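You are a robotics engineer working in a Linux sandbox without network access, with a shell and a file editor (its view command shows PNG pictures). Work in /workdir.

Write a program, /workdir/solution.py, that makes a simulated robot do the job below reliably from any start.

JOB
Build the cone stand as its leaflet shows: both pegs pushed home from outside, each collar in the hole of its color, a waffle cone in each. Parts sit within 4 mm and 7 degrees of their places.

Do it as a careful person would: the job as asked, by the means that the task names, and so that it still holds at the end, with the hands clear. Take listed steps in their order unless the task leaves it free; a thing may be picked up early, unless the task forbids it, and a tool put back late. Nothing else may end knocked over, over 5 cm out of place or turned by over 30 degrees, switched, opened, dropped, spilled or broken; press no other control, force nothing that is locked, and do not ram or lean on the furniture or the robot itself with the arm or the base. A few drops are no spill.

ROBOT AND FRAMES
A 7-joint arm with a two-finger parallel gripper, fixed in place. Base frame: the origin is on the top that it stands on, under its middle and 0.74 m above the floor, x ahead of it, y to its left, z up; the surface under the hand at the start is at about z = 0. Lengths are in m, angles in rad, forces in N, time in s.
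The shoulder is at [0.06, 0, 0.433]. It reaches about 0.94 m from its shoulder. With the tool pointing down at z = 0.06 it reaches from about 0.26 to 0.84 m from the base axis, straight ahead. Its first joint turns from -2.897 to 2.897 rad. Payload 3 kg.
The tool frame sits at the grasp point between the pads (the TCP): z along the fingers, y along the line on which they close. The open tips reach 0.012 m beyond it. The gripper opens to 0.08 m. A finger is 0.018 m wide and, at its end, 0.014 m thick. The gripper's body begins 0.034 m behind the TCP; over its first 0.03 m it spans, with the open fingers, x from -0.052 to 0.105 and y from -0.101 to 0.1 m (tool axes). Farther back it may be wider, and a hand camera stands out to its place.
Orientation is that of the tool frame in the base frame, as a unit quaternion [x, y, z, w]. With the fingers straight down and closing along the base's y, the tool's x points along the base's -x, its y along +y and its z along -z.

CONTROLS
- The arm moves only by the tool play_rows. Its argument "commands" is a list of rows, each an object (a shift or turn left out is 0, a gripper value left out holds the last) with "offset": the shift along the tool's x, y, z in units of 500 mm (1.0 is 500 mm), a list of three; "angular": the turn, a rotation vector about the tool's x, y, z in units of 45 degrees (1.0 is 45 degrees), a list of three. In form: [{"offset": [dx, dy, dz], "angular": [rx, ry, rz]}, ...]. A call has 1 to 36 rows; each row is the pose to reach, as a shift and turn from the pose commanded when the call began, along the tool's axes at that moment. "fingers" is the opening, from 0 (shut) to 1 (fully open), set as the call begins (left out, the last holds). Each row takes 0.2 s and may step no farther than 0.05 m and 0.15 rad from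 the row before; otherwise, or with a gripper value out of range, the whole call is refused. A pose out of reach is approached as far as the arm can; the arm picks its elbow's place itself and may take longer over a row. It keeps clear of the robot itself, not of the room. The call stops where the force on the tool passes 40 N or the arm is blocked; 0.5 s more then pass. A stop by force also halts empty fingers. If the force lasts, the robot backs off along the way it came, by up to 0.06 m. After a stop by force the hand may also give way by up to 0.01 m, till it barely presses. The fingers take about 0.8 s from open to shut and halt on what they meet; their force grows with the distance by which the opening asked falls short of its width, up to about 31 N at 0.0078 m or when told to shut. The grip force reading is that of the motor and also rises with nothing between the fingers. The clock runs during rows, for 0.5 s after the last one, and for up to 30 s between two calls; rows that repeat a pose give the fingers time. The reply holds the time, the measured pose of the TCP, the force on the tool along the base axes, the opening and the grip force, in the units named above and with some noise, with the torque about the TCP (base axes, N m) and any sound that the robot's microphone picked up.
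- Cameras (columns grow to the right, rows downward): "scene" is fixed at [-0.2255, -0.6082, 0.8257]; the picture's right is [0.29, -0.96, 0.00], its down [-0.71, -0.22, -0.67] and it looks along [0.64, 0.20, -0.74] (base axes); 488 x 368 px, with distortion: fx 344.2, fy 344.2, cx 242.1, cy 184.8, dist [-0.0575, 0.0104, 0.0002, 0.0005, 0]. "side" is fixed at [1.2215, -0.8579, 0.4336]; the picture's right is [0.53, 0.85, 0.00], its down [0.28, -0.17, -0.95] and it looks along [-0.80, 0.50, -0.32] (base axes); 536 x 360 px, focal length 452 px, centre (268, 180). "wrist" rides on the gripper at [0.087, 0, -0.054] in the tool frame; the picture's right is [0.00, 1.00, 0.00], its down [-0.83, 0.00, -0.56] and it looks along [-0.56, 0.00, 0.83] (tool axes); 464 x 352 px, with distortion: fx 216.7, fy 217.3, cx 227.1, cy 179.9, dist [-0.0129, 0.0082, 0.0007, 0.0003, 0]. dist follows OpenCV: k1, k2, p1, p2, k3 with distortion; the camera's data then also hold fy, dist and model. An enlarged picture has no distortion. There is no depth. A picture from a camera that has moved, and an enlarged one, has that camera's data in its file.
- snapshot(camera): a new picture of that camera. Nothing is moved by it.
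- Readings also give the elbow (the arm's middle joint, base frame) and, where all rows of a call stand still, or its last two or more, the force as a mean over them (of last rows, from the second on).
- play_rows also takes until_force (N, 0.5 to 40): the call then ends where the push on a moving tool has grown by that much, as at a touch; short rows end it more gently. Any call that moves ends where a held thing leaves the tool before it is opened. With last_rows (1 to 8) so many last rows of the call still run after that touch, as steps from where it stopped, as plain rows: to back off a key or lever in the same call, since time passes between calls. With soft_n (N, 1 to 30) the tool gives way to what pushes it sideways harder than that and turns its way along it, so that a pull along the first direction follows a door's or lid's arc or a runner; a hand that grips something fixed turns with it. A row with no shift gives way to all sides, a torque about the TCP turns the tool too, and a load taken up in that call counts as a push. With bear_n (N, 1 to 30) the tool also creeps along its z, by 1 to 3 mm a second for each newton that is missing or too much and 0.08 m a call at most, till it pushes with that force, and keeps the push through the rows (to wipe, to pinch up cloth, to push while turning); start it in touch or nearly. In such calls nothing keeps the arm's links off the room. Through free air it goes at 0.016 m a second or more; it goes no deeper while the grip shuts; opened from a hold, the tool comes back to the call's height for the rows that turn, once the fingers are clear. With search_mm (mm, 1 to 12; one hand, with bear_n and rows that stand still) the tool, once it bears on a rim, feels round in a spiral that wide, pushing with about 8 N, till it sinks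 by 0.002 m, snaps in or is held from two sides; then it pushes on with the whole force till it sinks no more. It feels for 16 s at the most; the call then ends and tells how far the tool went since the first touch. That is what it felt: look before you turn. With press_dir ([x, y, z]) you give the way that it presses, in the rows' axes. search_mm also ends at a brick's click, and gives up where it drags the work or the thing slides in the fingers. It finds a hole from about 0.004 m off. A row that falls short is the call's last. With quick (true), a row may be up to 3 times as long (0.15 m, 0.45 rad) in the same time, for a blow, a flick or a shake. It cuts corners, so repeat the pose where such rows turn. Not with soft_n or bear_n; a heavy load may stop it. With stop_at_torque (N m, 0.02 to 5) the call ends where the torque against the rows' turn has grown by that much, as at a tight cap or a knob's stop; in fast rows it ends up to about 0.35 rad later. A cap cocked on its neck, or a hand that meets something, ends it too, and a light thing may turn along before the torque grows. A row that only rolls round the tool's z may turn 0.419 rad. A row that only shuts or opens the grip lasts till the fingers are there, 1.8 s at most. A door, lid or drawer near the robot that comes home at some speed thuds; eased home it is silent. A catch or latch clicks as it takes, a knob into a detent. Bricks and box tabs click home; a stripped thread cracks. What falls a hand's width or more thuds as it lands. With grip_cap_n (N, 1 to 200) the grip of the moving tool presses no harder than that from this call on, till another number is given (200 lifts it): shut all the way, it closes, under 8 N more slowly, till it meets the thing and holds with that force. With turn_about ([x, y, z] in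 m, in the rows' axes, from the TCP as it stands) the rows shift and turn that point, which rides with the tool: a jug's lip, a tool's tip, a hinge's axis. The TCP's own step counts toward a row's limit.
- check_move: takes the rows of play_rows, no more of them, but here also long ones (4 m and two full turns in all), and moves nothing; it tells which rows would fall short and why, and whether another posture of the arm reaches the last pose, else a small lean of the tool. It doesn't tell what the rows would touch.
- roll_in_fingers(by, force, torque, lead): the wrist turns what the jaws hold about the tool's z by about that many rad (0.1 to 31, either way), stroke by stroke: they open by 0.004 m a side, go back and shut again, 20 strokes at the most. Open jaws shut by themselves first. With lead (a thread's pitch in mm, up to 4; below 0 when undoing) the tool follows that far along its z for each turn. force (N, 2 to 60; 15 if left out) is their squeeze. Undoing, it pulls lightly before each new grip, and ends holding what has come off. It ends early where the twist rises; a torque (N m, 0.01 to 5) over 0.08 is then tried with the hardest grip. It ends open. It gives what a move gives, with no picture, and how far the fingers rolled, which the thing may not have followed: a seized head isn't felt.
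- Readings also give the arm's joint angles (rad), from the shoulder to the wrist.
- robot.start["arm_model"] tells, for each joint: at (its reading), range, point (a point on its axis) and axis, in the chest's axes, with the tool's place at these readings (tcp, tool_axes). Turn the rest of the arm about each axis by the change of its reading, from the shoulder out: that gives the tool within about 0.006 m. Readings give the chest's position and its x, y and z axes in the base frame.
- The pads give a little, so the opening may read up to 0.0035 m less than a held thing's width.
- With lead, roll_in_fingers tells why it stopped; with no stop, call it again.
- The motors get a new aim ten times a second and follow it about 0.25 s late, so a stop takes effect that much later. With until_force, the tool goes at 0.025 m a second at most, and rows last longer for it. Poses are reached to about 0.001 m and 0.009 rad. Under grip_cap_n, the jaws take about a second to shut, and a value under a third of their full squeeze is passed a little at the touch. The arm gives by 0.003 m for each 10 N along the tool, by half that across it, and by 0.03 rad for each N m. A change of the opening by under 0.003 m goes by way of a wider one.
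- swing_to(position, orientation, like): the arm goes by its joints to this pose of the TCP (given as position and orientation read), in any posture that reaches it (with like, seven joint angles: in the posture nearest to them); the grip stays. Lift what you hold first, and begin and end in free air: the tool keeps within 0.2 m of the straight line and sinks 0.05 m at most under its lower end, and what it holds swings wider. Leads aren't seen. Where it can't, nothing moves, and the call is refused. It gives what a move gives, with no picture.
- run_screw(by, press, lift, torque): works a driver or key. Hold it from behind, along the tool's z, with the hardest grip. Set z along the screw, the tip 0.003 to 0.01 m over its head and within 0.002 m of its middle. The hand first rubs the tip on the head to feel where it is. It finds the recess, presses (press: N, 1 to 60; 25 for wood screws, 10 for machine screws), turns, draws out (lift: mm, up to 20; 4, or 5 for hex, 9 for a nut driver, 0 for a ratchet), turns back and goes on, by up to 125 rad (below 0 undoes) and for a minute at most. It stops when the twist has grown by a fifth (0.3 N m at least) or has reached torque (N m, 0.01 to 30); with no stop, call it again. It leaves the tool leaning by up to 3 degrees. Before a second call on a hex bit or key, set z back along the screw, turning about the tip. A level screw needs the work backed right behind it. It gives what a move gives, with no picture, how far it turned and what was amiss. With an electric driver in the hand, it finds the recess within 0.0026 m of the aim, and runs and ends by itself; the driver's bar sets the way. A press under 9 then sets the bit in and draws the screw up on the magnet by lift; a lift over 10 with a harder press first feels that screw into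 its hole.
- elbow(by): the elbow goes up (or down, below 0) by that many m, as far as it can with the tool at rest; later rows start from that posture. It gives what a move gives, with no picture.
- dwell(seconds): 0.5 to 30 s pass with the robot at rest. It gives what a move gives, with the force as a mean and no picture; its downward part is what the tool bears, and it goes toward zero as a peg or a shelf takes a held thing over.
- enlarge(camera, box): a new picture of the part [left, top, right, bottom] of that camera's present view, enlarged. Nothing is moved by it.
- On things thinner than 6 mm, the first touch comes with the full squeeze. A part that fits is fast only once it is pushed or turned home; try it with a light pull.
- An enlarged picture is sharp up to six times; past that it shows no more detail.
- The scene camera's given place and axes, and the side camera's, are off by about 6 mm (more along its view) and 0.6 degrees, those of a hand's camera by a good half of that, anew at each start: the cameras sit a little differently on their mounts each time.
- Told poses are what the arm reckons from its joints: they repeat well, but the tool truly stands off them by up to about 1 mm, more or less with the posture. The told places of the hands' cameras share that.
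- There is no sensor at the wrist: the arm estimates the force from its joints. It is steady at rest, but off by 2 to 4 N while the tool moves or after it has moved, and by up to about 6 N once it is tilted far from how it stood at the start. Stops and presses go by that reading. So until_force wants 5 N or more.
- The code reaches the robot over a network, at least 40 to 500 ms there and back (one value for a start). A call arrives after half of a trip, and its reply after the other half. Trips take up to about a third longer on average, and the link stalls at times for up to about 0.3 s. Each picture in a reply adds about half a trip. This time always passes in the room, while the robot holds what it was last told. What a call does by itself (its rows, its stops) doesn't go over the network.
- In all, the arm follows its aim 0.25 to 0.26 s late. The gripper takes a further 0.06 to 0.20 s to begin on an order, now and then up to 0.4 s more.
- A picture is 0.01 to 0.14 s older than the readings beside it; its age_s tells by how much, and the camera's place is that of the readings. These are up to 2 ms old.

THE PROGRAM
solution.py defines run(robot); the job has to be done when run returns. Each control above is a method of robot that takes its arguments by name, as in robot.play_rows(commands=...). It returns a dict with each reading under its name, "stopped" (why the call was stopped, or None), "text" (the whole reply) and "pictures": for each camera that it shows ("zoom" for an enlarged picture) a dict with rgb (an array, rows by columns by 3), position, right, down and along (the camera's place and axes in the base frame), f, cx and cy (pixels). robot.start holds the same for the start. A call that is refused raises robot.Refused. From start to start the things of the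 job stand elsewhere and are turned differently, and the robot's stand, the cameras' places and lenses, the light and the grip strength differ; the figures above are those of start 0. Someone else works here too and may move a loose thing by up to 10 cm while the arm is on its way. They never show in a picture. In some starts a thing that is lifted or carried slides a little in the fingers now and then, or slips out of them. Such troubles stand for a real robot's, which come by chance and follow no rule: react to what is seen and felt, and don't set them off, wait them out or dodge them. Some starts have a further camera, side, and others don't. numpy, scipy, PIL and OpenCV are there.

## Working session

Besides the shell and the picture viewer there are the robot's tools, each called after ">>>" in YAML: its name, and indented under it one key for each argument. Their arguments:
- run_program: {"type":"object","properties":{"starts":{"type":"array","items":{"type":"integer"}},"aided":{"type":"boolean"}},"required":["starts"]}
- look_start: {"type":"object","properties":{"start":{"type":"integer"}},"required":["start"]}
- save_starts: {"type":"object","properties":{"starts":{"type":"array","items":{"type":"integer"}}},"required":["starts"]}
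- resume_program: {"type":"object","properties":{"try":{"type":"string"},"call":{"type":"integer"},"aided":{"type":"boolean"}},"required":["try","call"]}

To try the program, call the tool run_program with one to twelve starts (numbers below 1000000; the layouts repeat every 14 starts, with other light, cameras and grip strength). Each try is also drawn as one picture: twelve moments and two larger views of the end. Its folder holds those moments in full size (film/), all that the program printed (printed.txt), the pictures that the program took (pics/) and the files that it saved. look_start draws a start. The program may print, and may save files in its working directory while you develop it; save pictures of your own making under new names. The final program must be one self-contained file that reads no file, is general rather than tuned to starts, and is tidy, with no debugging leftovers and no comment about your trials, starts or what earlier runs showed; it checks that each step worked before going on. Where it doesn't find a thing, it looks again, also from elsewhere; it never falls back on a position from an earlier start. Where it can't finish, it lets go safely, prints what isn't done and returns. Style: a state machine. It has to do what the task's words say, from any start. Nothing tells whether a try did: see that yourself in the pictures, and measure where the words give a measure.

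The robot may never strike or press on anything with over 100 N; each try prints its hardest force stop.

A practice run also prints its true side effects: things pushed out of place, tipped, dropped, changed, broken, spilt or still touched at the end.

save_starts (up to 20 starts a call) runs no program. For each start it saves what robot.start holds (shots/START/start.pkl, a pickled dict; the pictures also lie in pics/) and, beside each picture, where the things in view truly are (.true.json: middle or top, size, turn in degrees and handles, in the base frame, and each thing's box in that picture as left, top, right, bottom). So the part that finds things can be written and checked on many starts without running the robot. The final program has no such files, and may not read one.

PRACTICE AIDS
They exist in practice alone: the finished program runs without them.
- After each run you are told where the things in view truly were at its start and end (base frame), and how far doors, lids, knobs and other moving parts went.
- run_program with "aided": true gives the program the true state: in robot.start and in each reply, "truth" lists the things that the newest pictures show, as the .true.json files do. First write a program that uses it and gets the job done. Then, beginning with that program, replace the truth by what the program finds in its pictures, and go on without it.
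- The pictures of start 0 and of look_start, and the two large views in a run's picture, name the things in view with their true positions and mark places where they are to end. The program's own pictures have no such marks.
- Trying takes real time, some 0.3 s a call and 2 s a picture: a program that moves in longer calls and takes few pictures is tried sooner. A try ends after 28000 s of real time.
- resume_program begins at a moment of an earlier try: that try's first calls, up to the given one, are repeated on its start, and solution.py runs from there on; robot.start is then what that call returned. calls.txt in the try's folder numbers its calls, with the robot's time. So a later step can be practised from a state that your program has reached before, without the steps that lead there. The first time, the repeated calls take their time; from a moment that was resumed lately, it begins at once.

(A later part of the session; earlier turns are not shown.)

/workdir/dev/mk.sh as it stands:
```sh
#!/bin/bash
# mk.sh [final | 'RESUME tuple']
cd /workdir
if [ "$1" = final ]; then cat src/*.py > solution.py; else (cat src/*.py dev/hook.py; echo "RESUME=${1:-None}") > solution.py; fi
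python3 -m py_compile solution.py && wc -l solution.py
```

```bash
cd /workdir && cat src/g_builder*
```

```text
# ---------------------------------------------------------------- the state machine

HOVER = 60 * MM
FIRM = np.array([0.4 * MM, 0.4 * MM, 0.3 * MM, 0.007, 0.005, 0.007])
SLID = (0.5 * MM, 3 * MM, 0.02, 0.08, 0.02)
# A held part is sought so much lower, and so far across, down and turned from there, while its support is under this.
SLIDES = ((2 * MM, 0, 2 * MM, 0.1, 0.85), (12 * MM, 0, 12 * MM, 0.25, 0.78),
          (0, 9 * MM, 9 * MM, 0.25, 0.62), (0, 24 * MM, 24 * MM, 0.7, 0.5))
FOOT_LEEWAY = np.array([30 * MM, 30 * MM, 1 * MM, 0.002, 0.002, 0.5])
TRIES_PER_SLOT, MOST_TROUBLES = 12, 40

# The shut fingers against the head of a peg, in the peg's frame.
PEG_PUSH = pose((-27 * MM, 0, 15 * MM)) @ DOWN


def box_round(point, radius, height):
    return point * (1, 1, 0) + grid((-radius, radius), (-radius, radius), (0, height))


def outline(thing, margin):
    """The corners of a box round the thing."""
    corners = thing.shape.corners
    return carry(thing.pose, corners + margin * np.sign(corners - thing.shape.middle))


class Builder:
    """Each state is a method that does one step and returns the next state.

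    search and calibrate find everything.  Then, slot by slot: choose, plan, inspect, pick, lift, carry,
    align, insert, release, (for a peg) push_home, check.  A part that has to be turned over goes through these
    twice, and is set down on the table in between.  review looks at the whole stand, and any Trouble
    leads to recover.
    """

    def __init__(self, robot):
        self.arm, self.world = Arm(robot), World()
        self.mount, self.white, self.calibrations = np.eye(4), None, 0
        self.slot = self.part = self.move = None
        self.holding = self.interim = False
        self.visited, self.tries = set(), Counter()

    def build(self):
        state = self.search
        while state:
            try:
                state = state()
            except (Trouble, self.arm.robot.Refused) as trouble:
                print(f'{state.__name__}: {trouble}')
                state = None if state == self.finish else self.recover
        undone = [slot.name for slot in SLOTS if self.world.back is None or not self.world.filled(slot)]
        print('Not done: ' + ', '.join(undone) if undone else 'The cone stand is built.')

    def exhausted(self, what, limit):
        self.tries[what] += 1
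        return self.tries[what] > limit

    # ---- moving and looking

    def planner(self, *left_out, slack=0):
        world, load = self.world, None
        if self.holding:
            left_out, load = (self.part,), Thing(self.part.shape, inverse(self.move.grasp))
        ceiling = 0 if self.holding and not world.missing() else LOOSE_TALLEST
        return Planner(self.arm.chain, Relief(world.known(*left_out), world.back), load, ceiling, slack)

    def travel(self, tool, opening=None):
        """Goes up, across, and as far down toward a pose as is safe all round."""
        arm = self.arm
        posture = arm.chain.solve(tool[None])[0][0]
        options = {} if opening is None else {'fingers': min(float(opening) / FULL_OPENING, 1.0)}
        for _ in range(2):
            across, clear = self.planner().route(arm.tool, arm.joints, tool, posture)
            arrived = arm.sweep([(arm.tool, across[0]), across], **options)
            arm.lift_elbow()
            if arrived:
                break
        else:
            height = TALLEST + (0.15 if self.holding else 0.06)
            above = raised(tool, max(height - tool[2, 3], 0))
            postures, costs = arm.chain.solve(above[None])
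            if np.isinf(costs[0]):
                raise Trouble('the place is out of reach')
            arm.rise_to(height)
            arm.swing(above, postures[0])
        arm.glide(clear, 40 * MM)

    def approach(self, tool):
        """Lines up over a pose and goes down to it, ready to stop at a touch."""
        arm = self.arm
        distance, angle = apart(arm.tool, tool)
        aside, height = norm((tool - arm.tool)[:2, 3]), arm.tool[2, 3] - tool[2, 3]
        if distance < 0.4 * MM and angle < 0.4 * DEG:
            return
        if aside > 8 * MM or angle > 6 * DEG:
            self.travel(tool)
        elif aside > 2 * MM and height > 10 * MM:
            arm.glide(raised(tool, height))
        if arm.feel(tool, 7 if self.holding else 10) > 4 * MM:
            raise Trouble(f'the way is not free ({arm.stopped})')

    def look(self, points):
        arm = self.arm
        picture = arm.photograph(points)
        if self.holding:
            self.part.pose = arm.tool @ inverse(self.move.grasp)
        view = View(picture, self.mount, self.white, Thing(Shape(fingers(arm.width, arm.width + 2 * MM, 1)), arm.tool))
        self.white = view.white
        return view

    def stand_off(self, point, distance, yaw, slant):
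        """Brings the camera to face a point; yaw counts from the line behind the trays, if that is known."""
        yaw += 0 if self.world.back is None else heading(self.world.back)
        tool = self.planner().outlook(point, distance, self.arm.seat, self.arm.joints, yaw, slant)
        self.travel(tool, None if self.holding else FULL_OPENING)

    def look_from(self, point, radius, distance, yaw, slant):
        self.stand_off(point, distance, yaw, slant)
        return self.look(box_round(point, radius, 0.12))

    def study(self, thing):
        """Two close views of a thing, from the front left and the front right."""
        point, views = middle(thing), []
        for yaw in (50, 130) if self.world.back[:3, 0] @ self.arm.tool[:3, 0] < 0 else (130, 50):
            self.stand_off(point, 0.17 + 0.5 * thing.shape.radius, yaw * DEG, 0.55)
            views.append(self.look(outline(thing, 30 * MM)))
        return views

    def look_round(self):
        """Fits the part and the loose things round it anew, and takes those that are gone for lost.

        True if all is as it was.
        """
        world, part, point, same = self.world, self.part, middle(self.part), True
        view = self.look(box_round(point, 0.13, 0.1))
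        for item in world.known(*world.built_in()):
            before = item.pose
            if norm((middle(item) - point)[:2]) < 0.2:
                there = world.confirm([view], item, STEADY, 0.28 if item is part else 0.18)
                if there is False or item is part and world.displaced(view, part):
                    self.lose(item)
                same &= item.pose is not None and np.less(deviation(item, before), MOVED).all()
        return same

    def lose(self, item):
        item.lose()
        self.visited.clear()
        return self.search

    def target(self):
        """Where the held part is to go, and the way from there to where it starts to go in."""
        if self.interim:
            return self.move.goal, 20 * MM * UP
        goal = aligned(Thing(self.slot.shape, self.world.goal(self.slot)), self.move.goal)
        return goal, self.world.base()[:3, :3] @ self.slot.entry

    def confirm_supports(self, views):
        """Fits anew what the slot's part is to rest on; if any of that is gone, it is taken for lost."""
        world = self.world
        for item in filter(None, map(world.occupant, self.slot.supports)) if self.slot.supports else [world.foot]:
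            if world.confirm(views, item, STEADY if item is world.foot else SEATED) is False:
                self.lose(item)
                return False
        return True

    # ---- finding everything

    def lookouts(self):
        """Patches of the table (point, radius) and the items to seek in each, the likeliest first."""
        world, missing = self.world, self.world.missing()
        scene = self.arm.robot.start['pictures']['scene']
        centre = np.array(scene['position']) - np.array(scene['along']) * scene['position'][2] / scene['along'][2]
        if world.foot.pose is None and world.back is None:
            ring = carry(spin(2, np.array([1, -1, 2, -2, 3, -3]) * 35 * DEG), centre[None])[:, 0]
            return [(point, 0.4, [world.foot]) for point in (centre, *ring)]
        if world.back is None:
            return [(point, 0.24, world.trays) for point in carry(world.foot.pose, grid((-0.31, 0.31, 0), [0], [0]))]
        lost = [middle(Thing(item.shape, item.last)) * (1, 1, 0) for item in missing if item.last is not None]
        patches = [(point, 0.17, missing) for point in lost]
        for tray, shapes in zip(world.trays[::-1], ((CONE, *COLLARS.values()), (DISH, UPRIGHT, RACK, PEG))):
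            unseen = [item for item in missing if item.last is None and item.shape in shapes]
            patches += [(middle(tray), 0.15, unseen)] if unseen and tray.pose is not None else []
        sweep = carry(world.back, grid(span(0.44, 0.22), [-0.19], [0]))
        return patches + [(point, 0.19, missing) for point in sorted(sweep, key=lambda at: norm(at - lost[0]) if lost else 0)]

    def search(self):
        """Looks at one more patch, from two sides, for what is missing; from other sides once all have been seen."""
        world = self.world
        if world.back is None and all(tray.pose is not None for tray in world.trays):
            world.chart()
        if world.foot.pose is not None and self.calibrations < (1 if world.back is None else 2):
            return self.calibrate
        if not world.missing():
            return self.carry if self.holding else self.choose
        for attempt, yaws in enumerate(((0, 80), (130, 40), (-70, 170))):
            for point, radius, items in self.lookouts():
                key = (attempt, radius, *np.round(point[:2] / 0.05))
                if key not in self.visited:
                    self.visited.add(key)
                    views = [self.look_from(point, radius, min(0.1 + 1.6 * radius, 0.5), yaw * DEG, 0.3)
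                             for yaw in yaws[:1 + bool(self.calibrations)]]
                    self.examine(views, point, items, attempt)
                    return self.search
        print('Something cannot be found.')
        return self.give_up

    def examine(self, views, point, items, attempt):
        """Seeks the items in views of a patch, and takes a closer look at what might be one of them."""
        world = self.world
        if world.back is None:
            world.find(views, items, attempt > 0, 0.4 - 0.03 * attempt)
            return
        for tray in world.trays:
            if tray.pose is not None and norm(middle(tray) - point) < 0.2:
                world.confirm(views, tray, LYING)
        hints = [Thing(item.shape, item.last) for item in items if item.last is not None]
        hints = [hint for hint in hints if norm((middle(hint) - point)[:2]) < 0.1]
        for hint in hints + world.find(views, items, attempt > 0, 0.47)[:3]:
            sought = [item for item in items if item.shape is hint.shape and item.pose is None]
            if sought and not self.exhausted((attempt, len(sought[0].refuted), *np.round(middle(hint) / 0.03)), 1):
                world.find(self.study(hint), sought, attempt > 0, 0.45 - 0.05 * attempt, hint)

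    def calibrate(self):
        """Fits the foot and the camera's seat on the hand to views from all round: from high up, later from closer."""
        foot, distance = self.world.foot, 0.4 if self.world.back is None else 0.27
        views = [self.look_from(middle(foot), 0.14, distance, yaw * DEG, 0.45) for yaw in (140, 50, -40, -130)]
        self.world.single_out(views, foot)
        reaches = (12, 9, 6, 4, 2.5, 1.5, 1, 1) if not self.calibrations else (4, 2.5, 1.5, 1, 1)
        match = fit(views, foot, FOOT_LEEWAY, reaches=reaches, mount=True)
        if min(judge([view], Thing(FOOT, match.pose)).support for view in views) < 0.6:
            return self.give_up if self.exhausted('calibration', 3) else self.lose(foot)
        foot.pose, self.mount = match.pose, inverse(views[0].told) @ views[0].camera
        self.arm.reconcile()
        self.calibrations += 1
        return self.search

    # ---- one part after the other

    def choose(self):
        if self.world.missing():
            return self.search
        self.slot = next(filter(self.due, SLOTS), None)
        return self.plan if self.slot else self.review

    def due(self, slot):
        """Whether the slot wants work.  A peg that stands out a little is pushed again, but only a few times."""
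        world = self.world
        if not world.filled(slot):
            return not world.built_on(slot)
        return slot.shape is PEG and world.stands_out(slot) > 1.5 * MM and self.tries[slot, 'push'] < 4

    def plan(self):
        """Picks a part for the slot, with a grasp that takes it there, or else to where it can be gripped anew."""
        world, slot = self.world, self.slot
        if self.exhausted(slot, TRIES_PER_SLOT):
            return self.give_up
        self.part, self.interim = world.occupant(slot), False
        if self.part and slot.shape is PEG:
            return self.push_home
        goal, built_in = world.goal(slot), world.built_in()
        spare = [part for part in world.parts if part.shape is slot.shape and part not in built_in]
        spare = [self.part] if self.part else sorted(spare, key=lambda part: deviation(part, goal))
        for slack, self.interim in ((0, False), (0, True), (1, False), (1, True)):
            for self.part in spare:
                planner = self.planner(self.part, slack=slack)
                self.move = (planner.detour if self.interim else planner.direct)(self.part, goal)
                if self.move:
                    return self.inspect
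        if not self.exhausted((slot, 'no grasp'), 2):
            return self.lose(self.part)
        print(f'There is no way to grip the {slot.name}.')
        return self.give_up

    def inspect(self):
        """From above the part, makes sure that it and the things round it still are where they were."""
        self.travel(raised(self.part.pose @ self.move.grasp, HOVER), self.move.width + SPARE)
        return self.pick if self.look_round() else self.search

    def pick(self):
        arm, world, part, move = self.arm, self.world, self.part, self.move
        before, in_slot = part.pose, part is world.occupant(self.slot)
        self.approach(raised(before @ move.grasp, HOVER))
        if not self.look_round():
            return self.search
        least = max(0.48 - 0.04 * self.tries[self.slot], 0.3)
        if not world.confirm([self.look(outline(part, 10 * MM))], part, SEATED if in_slot else LYING, least):
            return self.lose(part)
        if np.greater(deviation(part, before), MOVED).any() or world.filled(self.slot):
            return self.choose
        grasp = aligned(part, before) @ move.grasp
        self.approach(grasp)
        arm.stay(6, fingers=0.0, grip_cap_n=part.shape.squeeze)
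        if not max(move.width - 7 * MM, 0.4 * move.width) < arm.width < move.width + 5 * MM:
            raise Trouble(f'the fingers did not close on the part for the {self.slot.name}')
        off = inverse(grasp) @ arm.tool  # the pads centre and square the part, the rest of this stays
        self.move = move._replace(grasp=move.grasp @ pose(off[:3, 3] * (1, 0, 1), rotvec(off) * (0, 1, 0)))
        self.holding, self.tries['mishaps'] = True, 0
        return self.lift

    def lift(self):
        """Draws the part out of where it is.  If it sticks or starts to slip, it is put back."""
        arm = self.arm
        start, width = arm.tool, arm.width
        in_slot = self.part is self.world.occupant(self.slot)
        way = self.world.base()[:3, :3] @ self.slot.entry if in_slot else 22 * MM * UP
        if arm.feel(pose(way) @ start, 10) < 4 * MM and arm.width > max(width - 4 * MM, 0.4 * self.move.width):
            return self.carry
        if arm.width > 0.4 * self.move.width:
            arm.feel(start, 6)
            arm.open(self.move.width + SPARE)
        self.holding = False
        raise Trouble(f'the part for the {self.slot.name} did not come along')

    def carry(self):
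        goal, entry = self.target()
        self.travel(pose(entry) @ goal @ self.move.grasp)
        return self.align

    def find_in_hand(self, view):
        """Measures how the part lies in the fingers; True if it was seen.  The odder a slide, the clearer it has to show."""
        tool, part = self.arm.tool, self.part
        plumb = tool @ spin(1, np.arctan2(-tool[2, 0], -tool[2, 2]))

        def worth(match):
            x, y, z = carry(inverse(tool) @ match.pose, part.shape.skin[:, :3]).T
            pinched = ((np.abs(x) < 10 * MM) & (np.abs(y) < self.arm.width / 2 + 3 * MM) & (z < 12 * MM)).any()
            step = inverse(plumb) @ match.pose @ inverse(part.pose) @ plumb
            across, _, down = step[:3, 3] / MM
            oddity = 0.04 * abs(across) + max(-0.04 * down, 0.01 * down) + 0.01 * norm(rotvec(step)) / DEG
            return pinched * merit(match) - min(oddity, 0.22)

        self.world.single_out([view], part)
        matches = [fit([view], part, FIRM, tool)]
        if matches[0].support < 0.85:
            matches += nudged([view], part, FIRM, plumb, MM * grid((-1.5, 0, 1.5), [0], (-1, 1, 3)))
        for sunk, across, down, turn, doubt in SLIDES:
            if max(matches, key=worth).support < doubt:
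                guess = Thing(part.shape, pose(sunk * plumb[:3, 2]) @ part.pose)
                guess = narrow_down([view], guess, (across, 0, down, 0, turn, 0), plumb)
                matches.append(fit([view], guess, np.array([0.3 * MM + across / 4, *SLID]), plumb))
        match = max(matches, key=worth)
        if match.support < 0.35:
            return False
        part.pose, self.move = match.pose, self.move._replace(grasp=inverse(match.pose) @ tool)
        return True

    def align(self):
        """Looks at the part in the hand and at its place, and brings it to where it starts to go in."""
        arm, part = self.arm, self.part
        for _ in range(5):
            frames = (self.target()[0], arm.tool @ inverse(self.move.grasp))
            view = self.look(np.vstack([outline(Thing(part.shape, frame), 25 * MM) for frame in frames]))
            if arm.width < 0.4 * self.move.width or not self.find_in_hand(view):
                raise Trouble('the part is not in the hand as it should be')
            if not self.interim and (not self.confirm_supports([view]) or any(map(self.due, self.slot.supports))):
                return self.search if self.world.foot.pose is None else self.set_aside
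            goal, entry = self.target()
            if self.planner().put(self.move, goal[None], goal[None]) is None:
                return self.redirect
            start = pose(entry) @ goal @ self.move.grasp
            near = np.less(apart(arm.tool, start), (3 * MM, 2.5 * DEG)).all()
            self.approach(start)
            if near:
                break
        return self.insert

    def redirect(self):
        """The part cannot go in as it is now held: turns it about, or else sets it down."""
        if self.exhausted((self.slot, 'redirect'), 6):
            return self.finish
        goals = self.world.goal(self.slot) @ self.part.shape.twins
        move = None if self.interim else self.planner().put(self.move, goals, goals)
        if move is None:
            return self.set_aside
        self.move = move
        return self.carry

    def set_aside(self):
        """Chooses a free place on the table for the held part."""
        planner = self.planner()
        for spots in planner.spots(self.part.shape, self.arm.tool[:3, 3]):
            if move := planner.put(self.move, *spots):
                self.move, self.interim = move, True
                return self.carry
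        return self.finish

    def insert(self):
        arm, slot = self.arm, self.slot
        goal, entry = self.target()
        seat, way = goal @ self.move.grasp, unit(entry)
        if self.interim:
            arm.feel(seat, 6)
            return self.release

        def short():
            return (arm.tool - seat)[:3, 3] @ way

        arm.feel(pose(-slot.press * way) @ seat, 8 if slot.press > 0 else 6)
        if short() > slot.short and slot.press > 0 and arm.width > 0.4 * self.move.width:
            arm.stay(2, bear_n=10, search_mm=4, press_dir=(-way @ arm.tool[:3, :3]).tolist())
        if short() <= slot.short:
            return self.release
        arm.feel(pose((norm(entry) + 15 * MM - short()) * way) @ arm.tool, 15)
        raise Trouble(f'the {slot.name} did not go in')

    def release(self):
        self.part.pose = self.move.rest if self.interim else self.target()[0]
        self.arm.open(self.move.width + SPARE)
        self.holding = False
        self.arm.glide(raised(self.arm.tool, HOVER), 15 * MM)
        return self.push_home if self.part.shape is PEG and not self.interim else self.check

    def push_home(self):
        """Pushes the peg with the shut fingers.  Unheld, it does not bind in its hole; the frame gives a little."""
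        arm, goal = self.arm, self.world.goal(self.slot)
        tools = goal @ PEG_PUSH @ spin(2, np.array([0, np.pi]))
        touch = tools[apart(arm.tool, tools)[1].argmin()]
        self.tries[self.slot, 'push'] += 1
        start, end = (pose(goal[:3, 0] * way * MM) @ touch for way in (-20, min(1 + self.tries[self.slot, 'push'], 4)))
        self.travel(start, 0.0)
        self.approach(start)
        arm.feel(end, 7)
        arm.sweep([(arm.tool, start), (start, raised(start, HOVER))], 15 * MM)
        return self.check

    def check(self):
        """Sees where the part has come to lie."""
        world, part = self.world, self.part
        views = [self.look(outline(part, 25 * MM))] if self.interim else self.study(part)
        if not self.interim and not self.confirm_supports(views):
            return self.search
        return self.choose if world.confirm(views, part, LYING if self.interim else SEATED) else self.lose(part)

    # ---- the end, and troubles

    def review(self):
        """Measures every part of the stand, one half after the other."""
        world = self.world
        if self.exhausted('review', 4):
            return self.finish
        for side in BOTH:
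            centre = carry(world.base(), np.array([[side * 0.09, 0, 0.09]]))[0]
            views = [self.look_from(centre, 0.11, 0.27, (90 + side * turn) * DEG, 0.7) for turn in (35, -25)]
            for item in [world.foot] + world.built_in():
                near = side * carry(inverse(world.base()), middle(item)[None])[0, 0] > -0.01
                if near and world.confirm(views, item, STEADY if item is world.foot else SEATED, 0.22) is False:
                    return self.lose(item)
        return self.choose if any(map(self.due, SLOTS)) else self.finish

    def recover(self):
        """Gets clear, and finds out afresh where the part and the things round it are."""
        arm, world, part = self.arm, self.world, self.part
        if self.exhausted('troubles', MOST_TROUBLES):
            return self.finish
        arm.stay(4)
        if self.holding and arm.width > 0.4 * self.move.width:
            return self.set_aside if self.exhausted('mishaps', 2) else self.carry
        if self.holding:
            part.pose, self.holding = arm.tool @ inverse(self.move.grasp), False
            self.lose(part)
        elif self.move and 1 * MM < arm.width < self.move.width + 6 * MM:
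            arm.open(self.move.width + SPARE)
        arm.rise_to(0.22)
        if part and part.pose is not None and part not in world.built_in():
            self.lose(part)
        return self.search

    def give_up(self):
        self.tries['troubles'] = MOST_TROUBLES
        return self.set_aside if self.holding else self.finish

    def finish(self):
        """Sets down anything still held, and takes the hand clear."""
        arm = self.arm
        if self.holding:
            arm.feel(raised(arm.tool, -arm.tool[2, 3]), 6)
            arm.open(arm.width + SPARE)
            self.holding, self.part.pose = False, None
        arm.rise_to(TALLEST + 0.05)


def run(robot):
    Builder(robot).build()
```

```bash
cd /workdir && dev/mk.sh && cp -r src src_020
```

```text
2018 solution.py
```

>>> run_program:
  starts: [38,27,28,29,30,31]
  aided: true

```text
start 38: the program ran to its end; ended at 1383 s after 534 calls; force stops 0; side effects: none; picture: runs/024_start38/film.png
truly, at the start (base frame, m): slate foot middle [0.408, -0.335, 0.012], turned -5.0 degrees; drip dish middle [0.047, -0.322, 0.021], turned 0.0 degrees; upright middle [0.007, -0.232, 0.076], turned 0.0 degrees; locking peg middle [0.009, -0.482, 0.019], turned 0.0 degrees; drip dish middle [0.047, -0.407, 0.021], turned 0.0 degrees; upright middle [0.062, -0.232, 0.076], turned 0.0 degrees; locking peg middle [0.075, -0.482, 0.019], turned 180.0 degrees; cone rack middle [0.172, -0.343, 0.022], turned 90.0 degrees; cone collar middle [0.654, -0.467, 0.019], turned 0.0 degrees; waffle cone middle [0.748, -0.467, 0.07], turned 0.0 degrees; cone collar middle [0.654, -0.383, 0.019], turned 0.0 degrees; waffle cone middle [0.748, -0.383, 0.07], turned 0.0 degrees; cone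 collar middle [0.654, -0.299, 0.019], turned 0.0 degrees; waffle cone middle [0.748, -0.299, 0.07], turned 0.0 degrees; cone collar middle [0.654, -0.215, 0.019], turned 0.0 degrees; waffle cone middle [0.748, -0.215, 0.07], turned 0.0 degrees
truly, at the end (base frame, m): slate foot middle [0.411, -0.336, 0.012], turned -4.0 degrees; drip dish middle [0.349, -0.332, 0.027], turned 176.0 degrees; upright middle [0.551, -0.347, 0.071], turned -4.0 degrees; locking peg middle [0.553, -0.347, 0.123], turned 176.0 degrees; drip dish middle [0.473, -0.341, 0.027], turned 175.0 degrees; upright middle [0.272, -0.324, 0.071], turned -4.0 degrees; locking peg middle [0.269, -0.325, 0.123], turned -5.0 degrees; cone rack middle [0.411, -0.335, 0.11], turned -5.0 degrees; cone collar middle [0.381, -0.334, 0.115], turned -3.0 degrees; waffle cone middle [0.504, -0.343, 0.103], turned 105.0 degrees; cone collar middle [0.504, -0.343, 0.115], turned -15.0 degrees; waffle cone middle [0.381, -0.334, 0.103], turned 102.0 degrees; cone collar middle [0.319, -0.329, 0.115], turned 18.0 degrees; waffle cone middle [0.319, -0.329, 0.103], turned -110.0 degrees; cone collar middle [0.442, -0.338, 0.115], turned 0.0 degrees; waffle cone middle [0.442, -0.338, 0.103], turned -133.0 degrees
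carry: the arm was stopped (stopped in row 19: the held thing left the tool; the commanded pose is now the measured one)
carry: the arm was stopped (stopped in row 10: the held thing left the tool; the commanded pose is now the measured one)
carry: the arm was stopped (stopped in row 6: the held thing left the tool; the commanded pose is now the measured one)
The cone stand is built.
cpu 293 calls 534 pics 176

start 27: the program ran to its end; ended at 1202 s after 490 calls; force stops 0; side effects: none; picture: runs/024_start27/film.png
truly, at the start (base frame, m): slate foot middle [0.459, -0.332, 0.012], turned -6.0 degrees; drip dish middle [0.096, -0.307, 0.021], turned -4.0 degrees; upright middle [0.061, -0.215, 0.076], turned -4.0 degrees; locking peg middle [0.047, -0.464, 0.019], turned -4.0 degrees; drip dish middle [0.09, -0.392, 0.021], turned -4.0 degrees; upright middle [0.116, -0.218, 0.076], turned -4.0 degrees; locking peg middle [0.114, -0.469, 0.019], turned 176.0 degrees; cone rack middle [0.219, -0.336, 0.022], turned 86.0 degrees; cone collar middle [0.704, -0.467, 0.019], turned 0.0 degrees; waffle cone middle [0.798, -0.467, 0.07], turned 0.0 degrees; cone collar middle [0.704, -0.383, 0.019], turned 0.0 degrees; waffle cone middle [0.798, -0.383, 0.07], turned 0.0 degrees; cone collar middle [0.704, -0.299, 0.019], turned 0.0 degrees; waffle cone middle [0.798, -0.299, 0.07], turned 0.0 degrees; cone collar middle [0.704, -0.215, 0.019], turned 0.0 degrees; waffle cone middle [0.798, -0.215, 0.07], turned 0.0 degrees
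truly, at the end (base frame, m): slate foot middle [0.459, -0.332, 0.012], turned -6.0 degrees; drip dish middle [0.398, -0.325, 0.027], turned 174.0 degrees; upright middle [0.598, -0.346, 0.071], turned -6.0 degrees; locking peg middle [0.6, -0.346, 0.123], turned 174.0 degrees; drip dish middle [0.521, -0.339, 0.027], turned 174.0 degrees; upright middle [0.32, -0.318, 0.071], turned -6.0 degrees; locking peg middle [0.317, -0.317, 0.123], turned -6.0 degrees; cone rack middle [0.459, -0.332, 0.11], turned -6.0 degrees; cone collar middle [0.427, -0.328, 0.115], turned -12.0 degrees; waffle cone middle [0.551, -0.342, 0.103], turned 106.0 degrees; cone collar middle [0.551, -0.342, 0.115], turned -15.0 degrees; waffle cone middle [0.427, -0.328, 0.103], turned 107.0 degrees; cone collar middle [0.366, -0.322, 0.115], turned 3.0 degrees; waffle cone middle [0.366, -0.322, 0.103], turned 121.0 degrees; cone collar middle [0.489, -0.336, 0.115], turned -57.0 degrees; waffle cone middle [0.489, -0.336, 0.103], turned -135.0 degrees
The cone stand is built.
cpu 231 calls 490 pics 154

start 28: the program ran to its end; ended at 1324 s after 512 calls; force stops 0; side effects: none; picture: runs/024_start28/film.png
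truly, at the start (base frame, m): slate foot middle [0.467, -0.29, 0.012], turned 0.0 degrees; drip dish middle [0.097, -0.322, 0.021], turned 0.0 degrees; upright middle [0.057, -0.232, 0.076], turned 0.0 degrees; locking peg middle [0.059, -0.482, 0.019], turned 0.0 degrees; drip dish middle [0.097, -0.407, 0.021], turned 0.0 degrees; upright middle [0.112, -0.232, 0.076], turned 0.0 degrees; locking peg middle [0.125, -0.482, 0.019], turned 180.0 degrees; cone rack middle [0.222, -0.343, 0.022], turned 90.0 degrees; cone collar middle [0.704, -0.467, 0.019], turned 0.0 degrees; waffle cone middle [0.798, -0.467, 0.07], turned 0.0 degrees; cone collar middle [0.704, -0.383, 0.019], turned 0.0 degrees; waffle cone middle [0.798, -0.383, 0.07], turned 0.0 degrees; cone collar middle [0.704, -0.299, 0.019], turned 0.0 degrees; waffle cone middle [0.798, -0.299, 0.07], turned 0.0 degrees; cone collar middle [0.704, -0.215, 0.019], turned 0.0 degrees; waffle cone middle [0.798, -0.215, 0.07], turned 0.0 degrees
truly, at the end (base frame, m): slate foot middle [0.468, -0.29, 0.012], turned 0.0 degrees; drip dish middle [0.405, -0.29, 0.027], turned 0.0 degrees; upright middle [0.608, -0.29, 0.071], turned 0.0 degrees; locking peg middle [0.61, -0.291, 0.123], turned -180.0 degrees; drip dish middle [0.53, -0.291, 0.027], turned 180.0 degrees; upright middle [0.328, -0.29, 0.071], turned 0.0 degrees; locking peg middle [0.326, -0.29, 0.123], turned 0.0 degrees; cone rack middle [0.468, -0.291, 0.11], turned 0.0 degrees; cone collar middle [0.437, -0.291, 0.115], turned -23.0 degrees; waffle cone middle [0.561, -0.291, 0.103], turned 98.0 degrees; cone collar middle [0.562, -0.291, 0.115], turned 10.0 degrees; waffle cone middle [0.5, -0.29, 0.103], turned 99.0 degrees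; cone collar middle [0.376, -0.291, 0.115], turned -144.0 degrees; waffle cone middle [0.437, -0.291, 0.103], turned 113.0 degrees; cone collar middle [0.5, -0.29, 0.115], turned 13.0 degrees; waffle cone middle [0.376, -0.291, 0.103], turned 84.0 degrees
The cone stand is built.
cpu 288 calls 512 pics 161

start 29: the program ran to its end; ended at 428 s after 154 calls; force stops 0; side effects: none; picture: runs/024_start29/film.png
truly, at the start (base frame, m): slate foot middle [0.412, -0.293, 0.012], turned -5.0 degrees; drip dish middle [0.044, -0.325, 0.021], turned 3.0 degrees; upright middle [-0.001, -0.237, 0.076], turned 3.0 degrees; locking peg middle [0.015, -0.487, 0.019], turned 3.0 degrees; drip dish middle [0.049, -0.41, 0.021], turned 3.0 degrees; upright middle [0.054, -0.234, 0.076], turned 3.0 degrees; locking peg middle [0.081, -0.483, 0.019], turned -177.0 degrees; cone rack middle [0.17, -0.338, 0.022], turned 93.0 degrees; cone collar middle [0.654, -0.467, 0.019], turned 0.0 degrees; waffle cone middle [0.748, -0.467, 0.07], turned 0.0 degrees; cone collar middle [0.654, -0.383, 0.019], turned 0.0 degrees; waffle cone middle [0.748, -0.383, 0.07], turned 0.0 degrees; cone collar middle [0.654, -0.299, 0.019], turned 0.0 degrees; waffle cone middle [0.748, -0.299, 0.07], turned 0.0 degrees; cone collar middle [0.654, -0.215, 0.019], turned 0.0 degrees; waffle cone middle [0.748, -0.215, 0.07], turned 0.0 degrees
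truly, at the end (base frame, m): slate foot middle [0.412, -0.293, 0.012], turned -5.0 degrees; drip dish middle [0.351, -0.289, 0.027], turned 176.0 degrees; upright middle [0.552, -0.305, 0.071], turned -5.0 degrees; locking peg middle [0.015, -0.487, 0.019], turned 3.0 degrees; drip dish middle [0.474, -0.299, 0.027], turned 175.0 degrees; upright middle [0.273, -0.281, 0.071], turned -5.0 degrees; locking peg middle [0.081, -0.483, 0.019], turned -177.0 degrees; cone rack middle [0.413, -0.296, 0.125], turned -4.0 degrees; cone collar middle [0.654, -0.467, 0.019], turned 0.0 degrees; waffle cone middle [0.748, -0.467, 0.07], turned 0.0 degrees; cone collar middle [0.654, -0.383, 0.019], turned 0.0 degrees; waffle cone middle [0.748, -0.383, 0.07], turned 0.0 degrees; cone collar middle [0.654, -0.299, 0.019], turned 0.0 degrees; waffle cone middle [0.748, -0.299, 0.07], turned 0.0 degrees; cone collar middle [0.654, -0.215, 0.019], turned 0.0 degrees; waffle cone middle [0.748, -0.215, 0.07], turned 0.0 degrees
Not done: left upright, rack, left peg, right peg, purple collar, pink collar, black collar, blue collar, cone in the purple collar, cone in the pink collar, cone in the black collar, cone in the blue collar
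cpu 115 calls 154 pics 53

start 30: the program ran to its end; ended at 1587 s after 611 calls; force stops 0; side effects: none; picture: runs/024_start30/film.png
truly, at the start (base frame, m): slate foot middle [0.404, -0.312, 0.012], turned 4.0 degrees; drip dish middle [0.053, -0.318, 0.021], turned 0.0 degrees; upright middle [0.013, -0.228, 0.076], turned 0.0 degrees; locking peg middle [0.014, -0.478, 0.019], turned 0.0 degrees; drip dish middle [0.053, -0.403, 0.021], turned 0.0 degrees; upright middle [0.068, -0.228, 0.076], turned 0.0 degrees; locking peg middle [0.081, -0.478, 0.019], turned 180.0 degrees; cone rack middle [0.178, -0.339, 0.022], turned 90.0 degrees; cone collar middle [0.654, -0.467, 0.019], turned 0.0 degrees; waffle cone middle [0.748, -0.467, 0.07], turned 0.0 degrees; cone collar middle [0.654, -0.383, 0.019], turned 0.0 degrees; waffle cone middle [0.748, -0.383, 0.07], turned 0.0 degrees; cone collar middle [0.654, -0.299, 0.019], turned 0.0 degrees; waffle cone middle [0.748, -0.299, 0.07], turned 0.0 degrees; cone collar middle [0.654, -0.215, 0.019], turned 0.0 degrees; waffle cone middle [0.748, -0.215, 0.07], turned 0.0 degrees
truly, at the end (base frame, m): slate foot middle [0.404, -0.312, 0.012], turned 4.0 degrees; drip dish middle [0.343, -0.316, 0.027], turned 4.0 degrees; upright middle [0.544, -0.301, 0.071], turned 4.0 degrees; locking peg middle [0.546, -0.302, 0.123], turned -176.0 degrees; drip dish middle [0.467, -0.308, 0.027], turned -176.0 degrees; upright middle [0.265, -0.323, 0.071], turned 4.0 degrees; locking peg middle [0.262, -0.324, 0.123], turned 4.0 degrees; cone rack middle [0.405, -0.312, 0.11], turned 5.0 degrees; cone collar middle [0.373, -0.315, 0.115], turned 2.0 degrees; waffle cone middle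 [0.497, -0.304, 0.103], turned 143.0 degrees; cone collar middle [0.497, -0.304, 0.115], turned 4.0 degrees; waffle cone middle [0.373, -0.315, 0.103], turned 124.0 degrees; cone collar middle [0.313, -0.32, 0.115], turned 128.0 degrees; waffle cone middle [0.313, -0.32, 0.103], turned 177.0 degrees; cone collar middle [0.437, -0.31, 0.115], turned -58.0 degrees; waffle cone middle [0.437, -0.31, 0.103], turned -137.0 degrees
lift: the part for the black collar did not come along
carry: the arm was stopped (stopped in row 11: the held thing left the tool; the commanded pose is now the measured one)
lift: the part for the cone in the blue collar did not come along
The cone stand is built.
cpu 339 calls 611 pics 197

start 31: the program ran to its end; ended at 1866 s after 658 calls; force stops 0; side effects: none; picture: runs/024_start31/film.png
truly, at the start (base frame, m): slate foot middle [0.461, -0.31, 0.012], turned 6.0 degrees; drip dish middle [0.093, -0.315, 0.021], turned 2.0 degrees; upright middle [0.051, -0.226, 0.076], turned 2.0 degrees; locking peg middle [0.059, -0.476, 0.019], turned 2.0 degrees; drip dish middle [0.095, -0.4, 0.021], turned 2.0 degrees; upright middle [0.106, -0.225, 0.076], turned 2.0 degrees; locking peg middle [0.125, -0.474, 0.019], turned -178.0 degrees; cone rack middle [0.218, -0.332, 0.022], turned 92.0 degrees; cone collar middle [0.706, -0.462, 0.019], turned 0.0 degrees; waffle cone middle [0.8, -0.463, 0.07], turned 0.0 degrees; cone collar middle [0.706, -0.378, 0.019], turned 0.0 degrees; waffle cone middle [0.8, -0.379, 0.07], turned 0.0 degrees; cone collar middle [0.707, -0.294, 0.019], turned 0.0 degrees; waffle cone middle [0.801, -0.295, 0.07], turned 0.0 degrees; cone collar middle [0.708, -0.21, 0.019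], turned 0.0 degrees; waffle cone middle [0.802, -0.211, 0.07], turned 0.0 degrees
truly, at the end (base frame, m): slate foot middle [0.461, -0.31, 0.012], turned 6.0 degrees; drip dish middle [0.399, -0.316, 0.027], turned 6.0 degrees; upright middle [0.6, -0.295, 0.071], turned 6.0 degrees; locking peg middle [0.606, -0.295, 0.123], turned -178.0 degrees; drip dish middle [0.522, -0.304, 0.027], turned -174.0 degrees; upright middle [0.322, -0.324, 0.071], turned 6.0 degrees; locking peg middle [0.316, -0.325, 0.123], turned 10.0 degrees; cone rack middle [0.461, -0.309, 0.11], turned 6.0 degrees; cone collar middle [0.432, -0.313, 0.115], turned -16.0 degrees; waffle cone middle [0.493, -0.306, 0.103], turned 117.0 degrees; cone collar middle [0.554, -0.3, 0.115], turned -17.0 degrees; waffle cone middle [0.508, -0.371, 0.014], turned -81.0 degrees; cone collar middle [0.369, -0.318, 0.115], turned -37.0 degrees; waffle cone middle [0.369, -0.318, 0.103], turned 119.0 degrees; cone collar middle [0.493, -0.306, 0.115], turned 122.0 degrees; waffle cone middle [0.432, -0.313, 0.103], turned -166.0 degrees
carry: the arm was stopped (stopped in row 8: the held thing left the tool; the commanded pose is now the measured one)
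carry: the arm was stopped (stopped in row 14: the held thing left the tool; the commanded pose is now the measured one)
carry: the arm was stopped (stopped in row 6: the held thing left the tool; the commanded pose is now the measured one)
There is no way to grip the cone in the blue collar.
Not done: cone in the blue collar
cpu 545 calls 658 pics 224
```

```bash
cd /workdir; cat dev/seq.sh; grep -n "== " runs/024_start29/dev.txt | tail -30; tail -90 runs/024_start29/dev.txt | cut -c1-220
```

```text
#!/bin/bash
# state sequence, compact
grep "^==\|^!!\|DISPL" /workdir/runs/$1/dev.txt | awk '/^==/{s=$0; sub(/^== [a-z_]* #[0-9]* cpu[0-9]* /,"",s); if(s!=last){printf "\n[%s %s] ", s,$3; last=s}; printf "%s ", substr($2,1,4); next} {printf "<%s> ", substr($0,1,60)}'; echo
223:== check #91 cpu95 right dish
232:== choose #96 cpu96 right dish
233:== plan #96 cpu96 left upright
235:== inspect #96 cpu97 left upright
243:== pick #99 cpu99 left upright
254:== lift #104 cpu101 left upright
256:== carry #105 cpu101 left upright
258:== align #106 cpu101 left upright
269:== insert #110 cpu102 left upright
271:== release #111 cpu102 left upright
274:== check #113 cpu102 left upright
282:== choose #117 cpu104 left upright
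283:== plan #117 cpu104 right upright
285:== inspect #117 cpu104 right upright
291:== pick #119 cpu106 right upright
301:== lift #124 cpu107 right upright
303:== carry #125 cpu107 right upright
306:== align #127 cpu107 right upright
318:== insert #132 cpu109 right upright
320:== release #133 cpu109 right upright
323:== check #135 cpu109 right upright
332:== choose #140 cpu111 right upright
333:== plan #140 cpu111 rack
335:== inspect #140 cpu112 rack
341:== pick #142 cpu113 rack
352:== lift #148 cpu114 rack
354:== carry #149 cpu114 rack
356:== align #150 cpu114 rack
361:== set_aside #151 cpu114 rack
362:== finish #151 cpu115 rack
   pic 42 #117 f312
     foot True sup 0.78 col 0.89 seen 0.23 d [ 0.9  0.7 -0.1] 0.1 ERR [ 0.6  2.5 -0.6] yaw 0.9 tilt 0.3/0
     upright True sup 0.81 col 0.96 seen 0.55 d [0.3 0.6 0.1] 0.5 ERR [ 0.3  0.8 -0.2] yaw 1.3 tilt 0.4/0
== choose #117 cpu104 left upright
== plan #117 cpu104 right upright
   plan upright  w8 [  -0.2 -238.7  130.3] tilt 20 cam 94 [ 553.6 -302.7  125.6] tilt 20 cam 86
== inspect #117 cpu104 right upright
   #118 t346 24 finge=0.27 [  -1.8 -238.2  189.8] F [-0.3 -1.2  1.1] w21.9 q357 -0.4 -0.3 0.7 -0.1  
   pic 43 #119 f233
     ftray True sup 0.63 col 0.70 seen 0.29 d [ 1.2 -0.1  0.1] 0.1 
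     upright True sup 0.71 col 0.68 seen 0.24 d [0.6 0.3 0. ] 0.1 ERR [-0.   0.2 -1. ] yaw 0.8 tilt 0.1/0
     rack True sup 0.88 col 0.59 seen 0.61 d [0.6 0.5 0.2] 0.1 ERR [2.3 2.2 0.2] yaw 0.8 tilt 0.1/0
== pick #119 cpu106 right upright
   #120 t348 2 until=10 [  -0.9 -237.8  189.8] F [ 0.6 -0.8 -0.4] w21.9 q357 -0.4 -0.3 0.7 -0.1  
   pic 44 #121 f232
     ftray True sup 0.66 col 0.67 seen 0.29 d [-0.1  0.3  0.1] 0.1 
     upright True sup 0.69 col 0.69 seen 0.24 d [-0.3  0.   0. ] 0.0 ERR [-0.3  0.2 -1. ] yaw 0.8 tilt 0.1/0
     rack True sup 0.87 col 0.59 seen 0.60 d [-0.5  0.   0.1] 0.1 ERR [1.8 2.2 0.3] yaw 0.8 tilt 0.2/0
   pic 45 #122 f545
     upright True sup 0.87 col 0.82 seen 0.24 d [ 0.2 -0.   0.1] 0.1 ERR [-0.1  0.2 -0.9] yaw 0.7 tilt 0.1/0
   #123 t353 14 until=10 [  -1.1 -238.4  130.4] F [ 0.8 -1.3  0.7] w21.9 q357 -0.3 -0.1 0.4 -0.1  
   #124 t355 6 finge=0.00 grip_=200 [  -1.  -238.4  130.4] F [ 1.1 -1.8  1.1] w7.8 q357 -0.3 -0.1 0.4 -0.1  
== lift #124 cpu107 right upright
   #125 t357 6 until=10 [  -1.  -238.4  151.9] F [ 3.  -0.2 -1.1] w7.8 q357 -0.4 -0.2 0.5 -0.1  
== carry #125 cpu107 right upright
   #126 t364 30  [ 551.3 -302.4  190.8] F [-0.5 -1.1 -0.7] w7.8 q357 0.3 0.2 0.8 0.9  
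   #127 t365 2  [ 552.9 -302.6  188.3] F [ 0.4  0.1 -0.6] w7.8 q357 0.3 0.2 0.8 0.9  
== align #127 cpu107 right upright
     TRUTH upright [ 554. -301.  135.] yaw -4.0 tilt 0
   pic 46 #128 f345
     in hand True sup 0.84 col 0.94 seen 0.31 d [ 0.  -0.6 -0.2] [-0.1  0.1 -0.3] ERR [-1.5  0.2 -1.8] yaw 0.2 tilt 0.5/0
     foot True sup 0.78 col 0.94 seen 0.22 d [-0.9 -3.8 -0.5] 0.1 ERR [-0.3 -1.3 -1. ] yaw 0.8 tilt 0.4/0
   #129 t368 4  [ 552.  -307.4  188. ] F [-0.6 -0.7  0.3] w7.8 q357 0.3 0.2 0.8 0.9  
   #130 t370 9 until=7 [ 552.3 -306.7  149.5] F [ 1.3 -1.   0.4] w7.8 q357 0.3 0.2 0.8 0.8  
     TRUTH upright [ 553. -304.   96.] yaw -4.0 tilt 1
   pic 47 #131 f348
     in hand True sup 0.89 col 0.95 seen 0.31 d [ 0.1 -0.  -0.1] [-0.   0.  -0.1] ERR [-1.4 -0.3 -1.3] yaw 0.2 tilt 0.8/1
     foot True sup 0.71 col 0.94 seen 0.23 d [-0.3  0.4 -0.1] 0.2 ERR [-0.6 -0.9 -1.1] yaw 0.5 tilt 0.4/0
   #132 t372 2 until=7 [ 552.2 -307.8  149.4] F [ 1.5  0.4 -0.2] w7.8 q357 0.2 0.2 0.8 0.8  
== insert #132 cpu109 right upright
   #133 t374 7 until=8 [ 551.8 -307.2  124.9] F [-0.9 -1.1  4.3] w7.8 q357 0.3 0.2 0.7 0.9  
== release #133 cpu109 right upright
   #134 t376 4 finge=0.27 [ 551.7 -307.1  124.9] F [-0.8 -3.1 -0.4] w21.9 q357 0.3 0.2 0.7 0.9  
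   #135 t378 8  [ 551.8 -307.   183. ] F [ 1.8 -0.8  0.6] w21.9 q357 0.3 0.2 0.8 0.9  
== check #135 cpu109 right upright
   #136 t386 32 finge=1.00 [ 559.4 -315.7  204.3] F [ 2.4 -0.4  0.1] w79.9 q357 0.9 -0.6 1.0 -2.4  
   #137 t387 elbow by=0.30 [ 559.5 -316.   204.5] F [ 1.5 -0.5  0.4] w79.9 q357 0.4 -0.2 0.8 -2.7  out of reach, approached as far as the arm can: row 1
     TRUTH upright [ 552. -305.   71.] yaw -5.0 tilt 0
   pic 48 #138 f324
   #139 t391 14 finge=1.00 [ 541.9 -316.   203.8] F [ 0.4 -0.5 -0.2] w79.9 q357 0.2 0.1 0.6 -1.6  
   pic 49 #140 f320
     foot True sup 0.80 col 0.95 seen 0.26 d [-0.1 -0.1  0.1] 0.4 ERR [-0.7 -1.  -1. ] yaw 0.9 tilt 0.5/0
     upright True sup 0.81 col 0.96 seen 0.56 d [ 0.5 -0.2  0.6] 0.3 ERR [-0.5  0.4 -0.8] yaw 0.8 tilt 0.2/0
== choose #140 cpu111 right upright
== plan #140 cpu111 rack
   plan rack  w19 [ 173.2 -335.9   27. ] tilt -0 cam -176 [ 413.2 -294.6  113.6] tilt 0 cam 86
== inspect #140 cpu112 rack
   #141 t398 14 finge=0.41 [ 171.8 -335.1  175.9] F [-0.4 -2.4  0.7] w32.9 q357 -0.2 0.1 0.2 -1.4  
   pic 50 #142 f216
     ftray True sup 0.67 col 0.78 seen 0.17 d [-2.6 -3.2 -0.4] 0.1 
     rack True sup 0.83 col 0.61 seen 0.78 d [-2.2 -1.7 -0.3] 0.1 ERR [-0.3  0.5  0. ] yaw 0.9 tilt 0.1/0
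     peg True sup 0.71 col 0.50 seen 0.54 d [ 0.7 -1.7  0.1] 0.0 ERR [ 2.1  0.1 -0.7] yaw 0.2 tilt 0.0/0
== pick #142 cpu113 rack
   #143 t400 4  [ 170.1 -337.4  175.5] F [ 0.4 -0.6  1.3] w32.9 q357 -0.2 0.1 0.2 -1.4  
   #144 t405 20 until=10 [ 168.8 -337.2   86.1] F [ 0.4 -0.9  1.1] w32.9 q357 0.0 0.3 -0.1 -1.5  
   pic 51 #145 f216
     ftray None sup 0.67 col 0.78 seen 0.17 d [0. 0. 0.] 0.0 
     rack True sup 0.96 col 0.67 seen 0.72 d [-0.3 -0.3  0.2] 0.2 ERR [-0.7  0.2  0.2] yaw 0.9 tilt 0.2/0
     peg None sup 0.00 col 0.00 seen 0.00 d [0. 0. 0.] 0.0 ERR [ 2.1  0.1 -0.7] yaw 0.2 tilt 0.0/0
   pic 52 #146 f216
     rack True sup 0.95 col 0.66 seen 0.72 d [-0.1 -0.1  0. ] 0.1 ERR [-0.8  0.2  0.2] yaw 0.9 tilt 0.2/0
   #147 t409 14 until=10 [ 169.4 -337.7   25.4] F [ 2.4 -2.1 -0.1] w32.9 q357 0.1 0.2 -0.2 -1.5  
   #148 t412 6 finge=0.00 grip_=200 [ 169.4 -337.7   25.4] F [ 1.3 -2.4  2. ] w17.3 q357 0.1 0.2 -0.2 -1.5  
== lift #148 cpu114 rack
   #149 t413 6 until=10 [ 169.6 -338.3   47.3] F [ 1.6 -3.7  1.1] w17.3 q357 0.1 0.2 -0.2 -1.5  
== carry #149 cpu114 rack
   #150 t420 31  [ 412.1 -295.4  175.8] F [ 0.8 -3.7 -1.5] w17.3 q357 -0.4 0.3 0.4 0.7  
== align #150 cpu114 rack
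     TRUTH cone rack [ 413. -296.  172.] yaw -4.0 tilt 1
   pic 53 #151 f216
     in hand True sup 0.92 col 0.82 seen 0.38 d [ 0.3 -0.5  0.1] [-0.1  0.1 -0.3] ERR [-1.5  1.2  0.1] yaw 0.4 tilt 0.7/1
     upright False  d [0. 0. 0.] 0.0 ERR [-1.  -2.9 -0.5] yaw 1.4 tilt 0.4/0
== set_aside #151 cpu114 rack
== finish #151 cpu115 rack
   #152 t424 20 until=6 [ 411.3 -295.8  128.1] F [ 1.2 -1.2  1.2] w17.3 q357 -0.3 0.4 0.3 0.6 STOP stopped in row 12: the force on the tool changed by as much as was asked; the commanded pose now lies on the row's line, 
   #153 t425 4 finge=0.39 [ 411.7 -295.8  128.1] F [ 0.7 -0.7  1.1] w31.3 q357 -0.3 0.5 0.3 0.6  
   #154 t428 12  [ 411.3 -294.8  339.4] F [ 0.7 -1.2 -1.3] w31.3 q357 -0.5 -0.1 0.8 1.0  
END left dish 1.2 mm 0.9 deg
END right dish 0.9 mm 0.6 deg
END right upright 0.8 mm 0.3 deg
```

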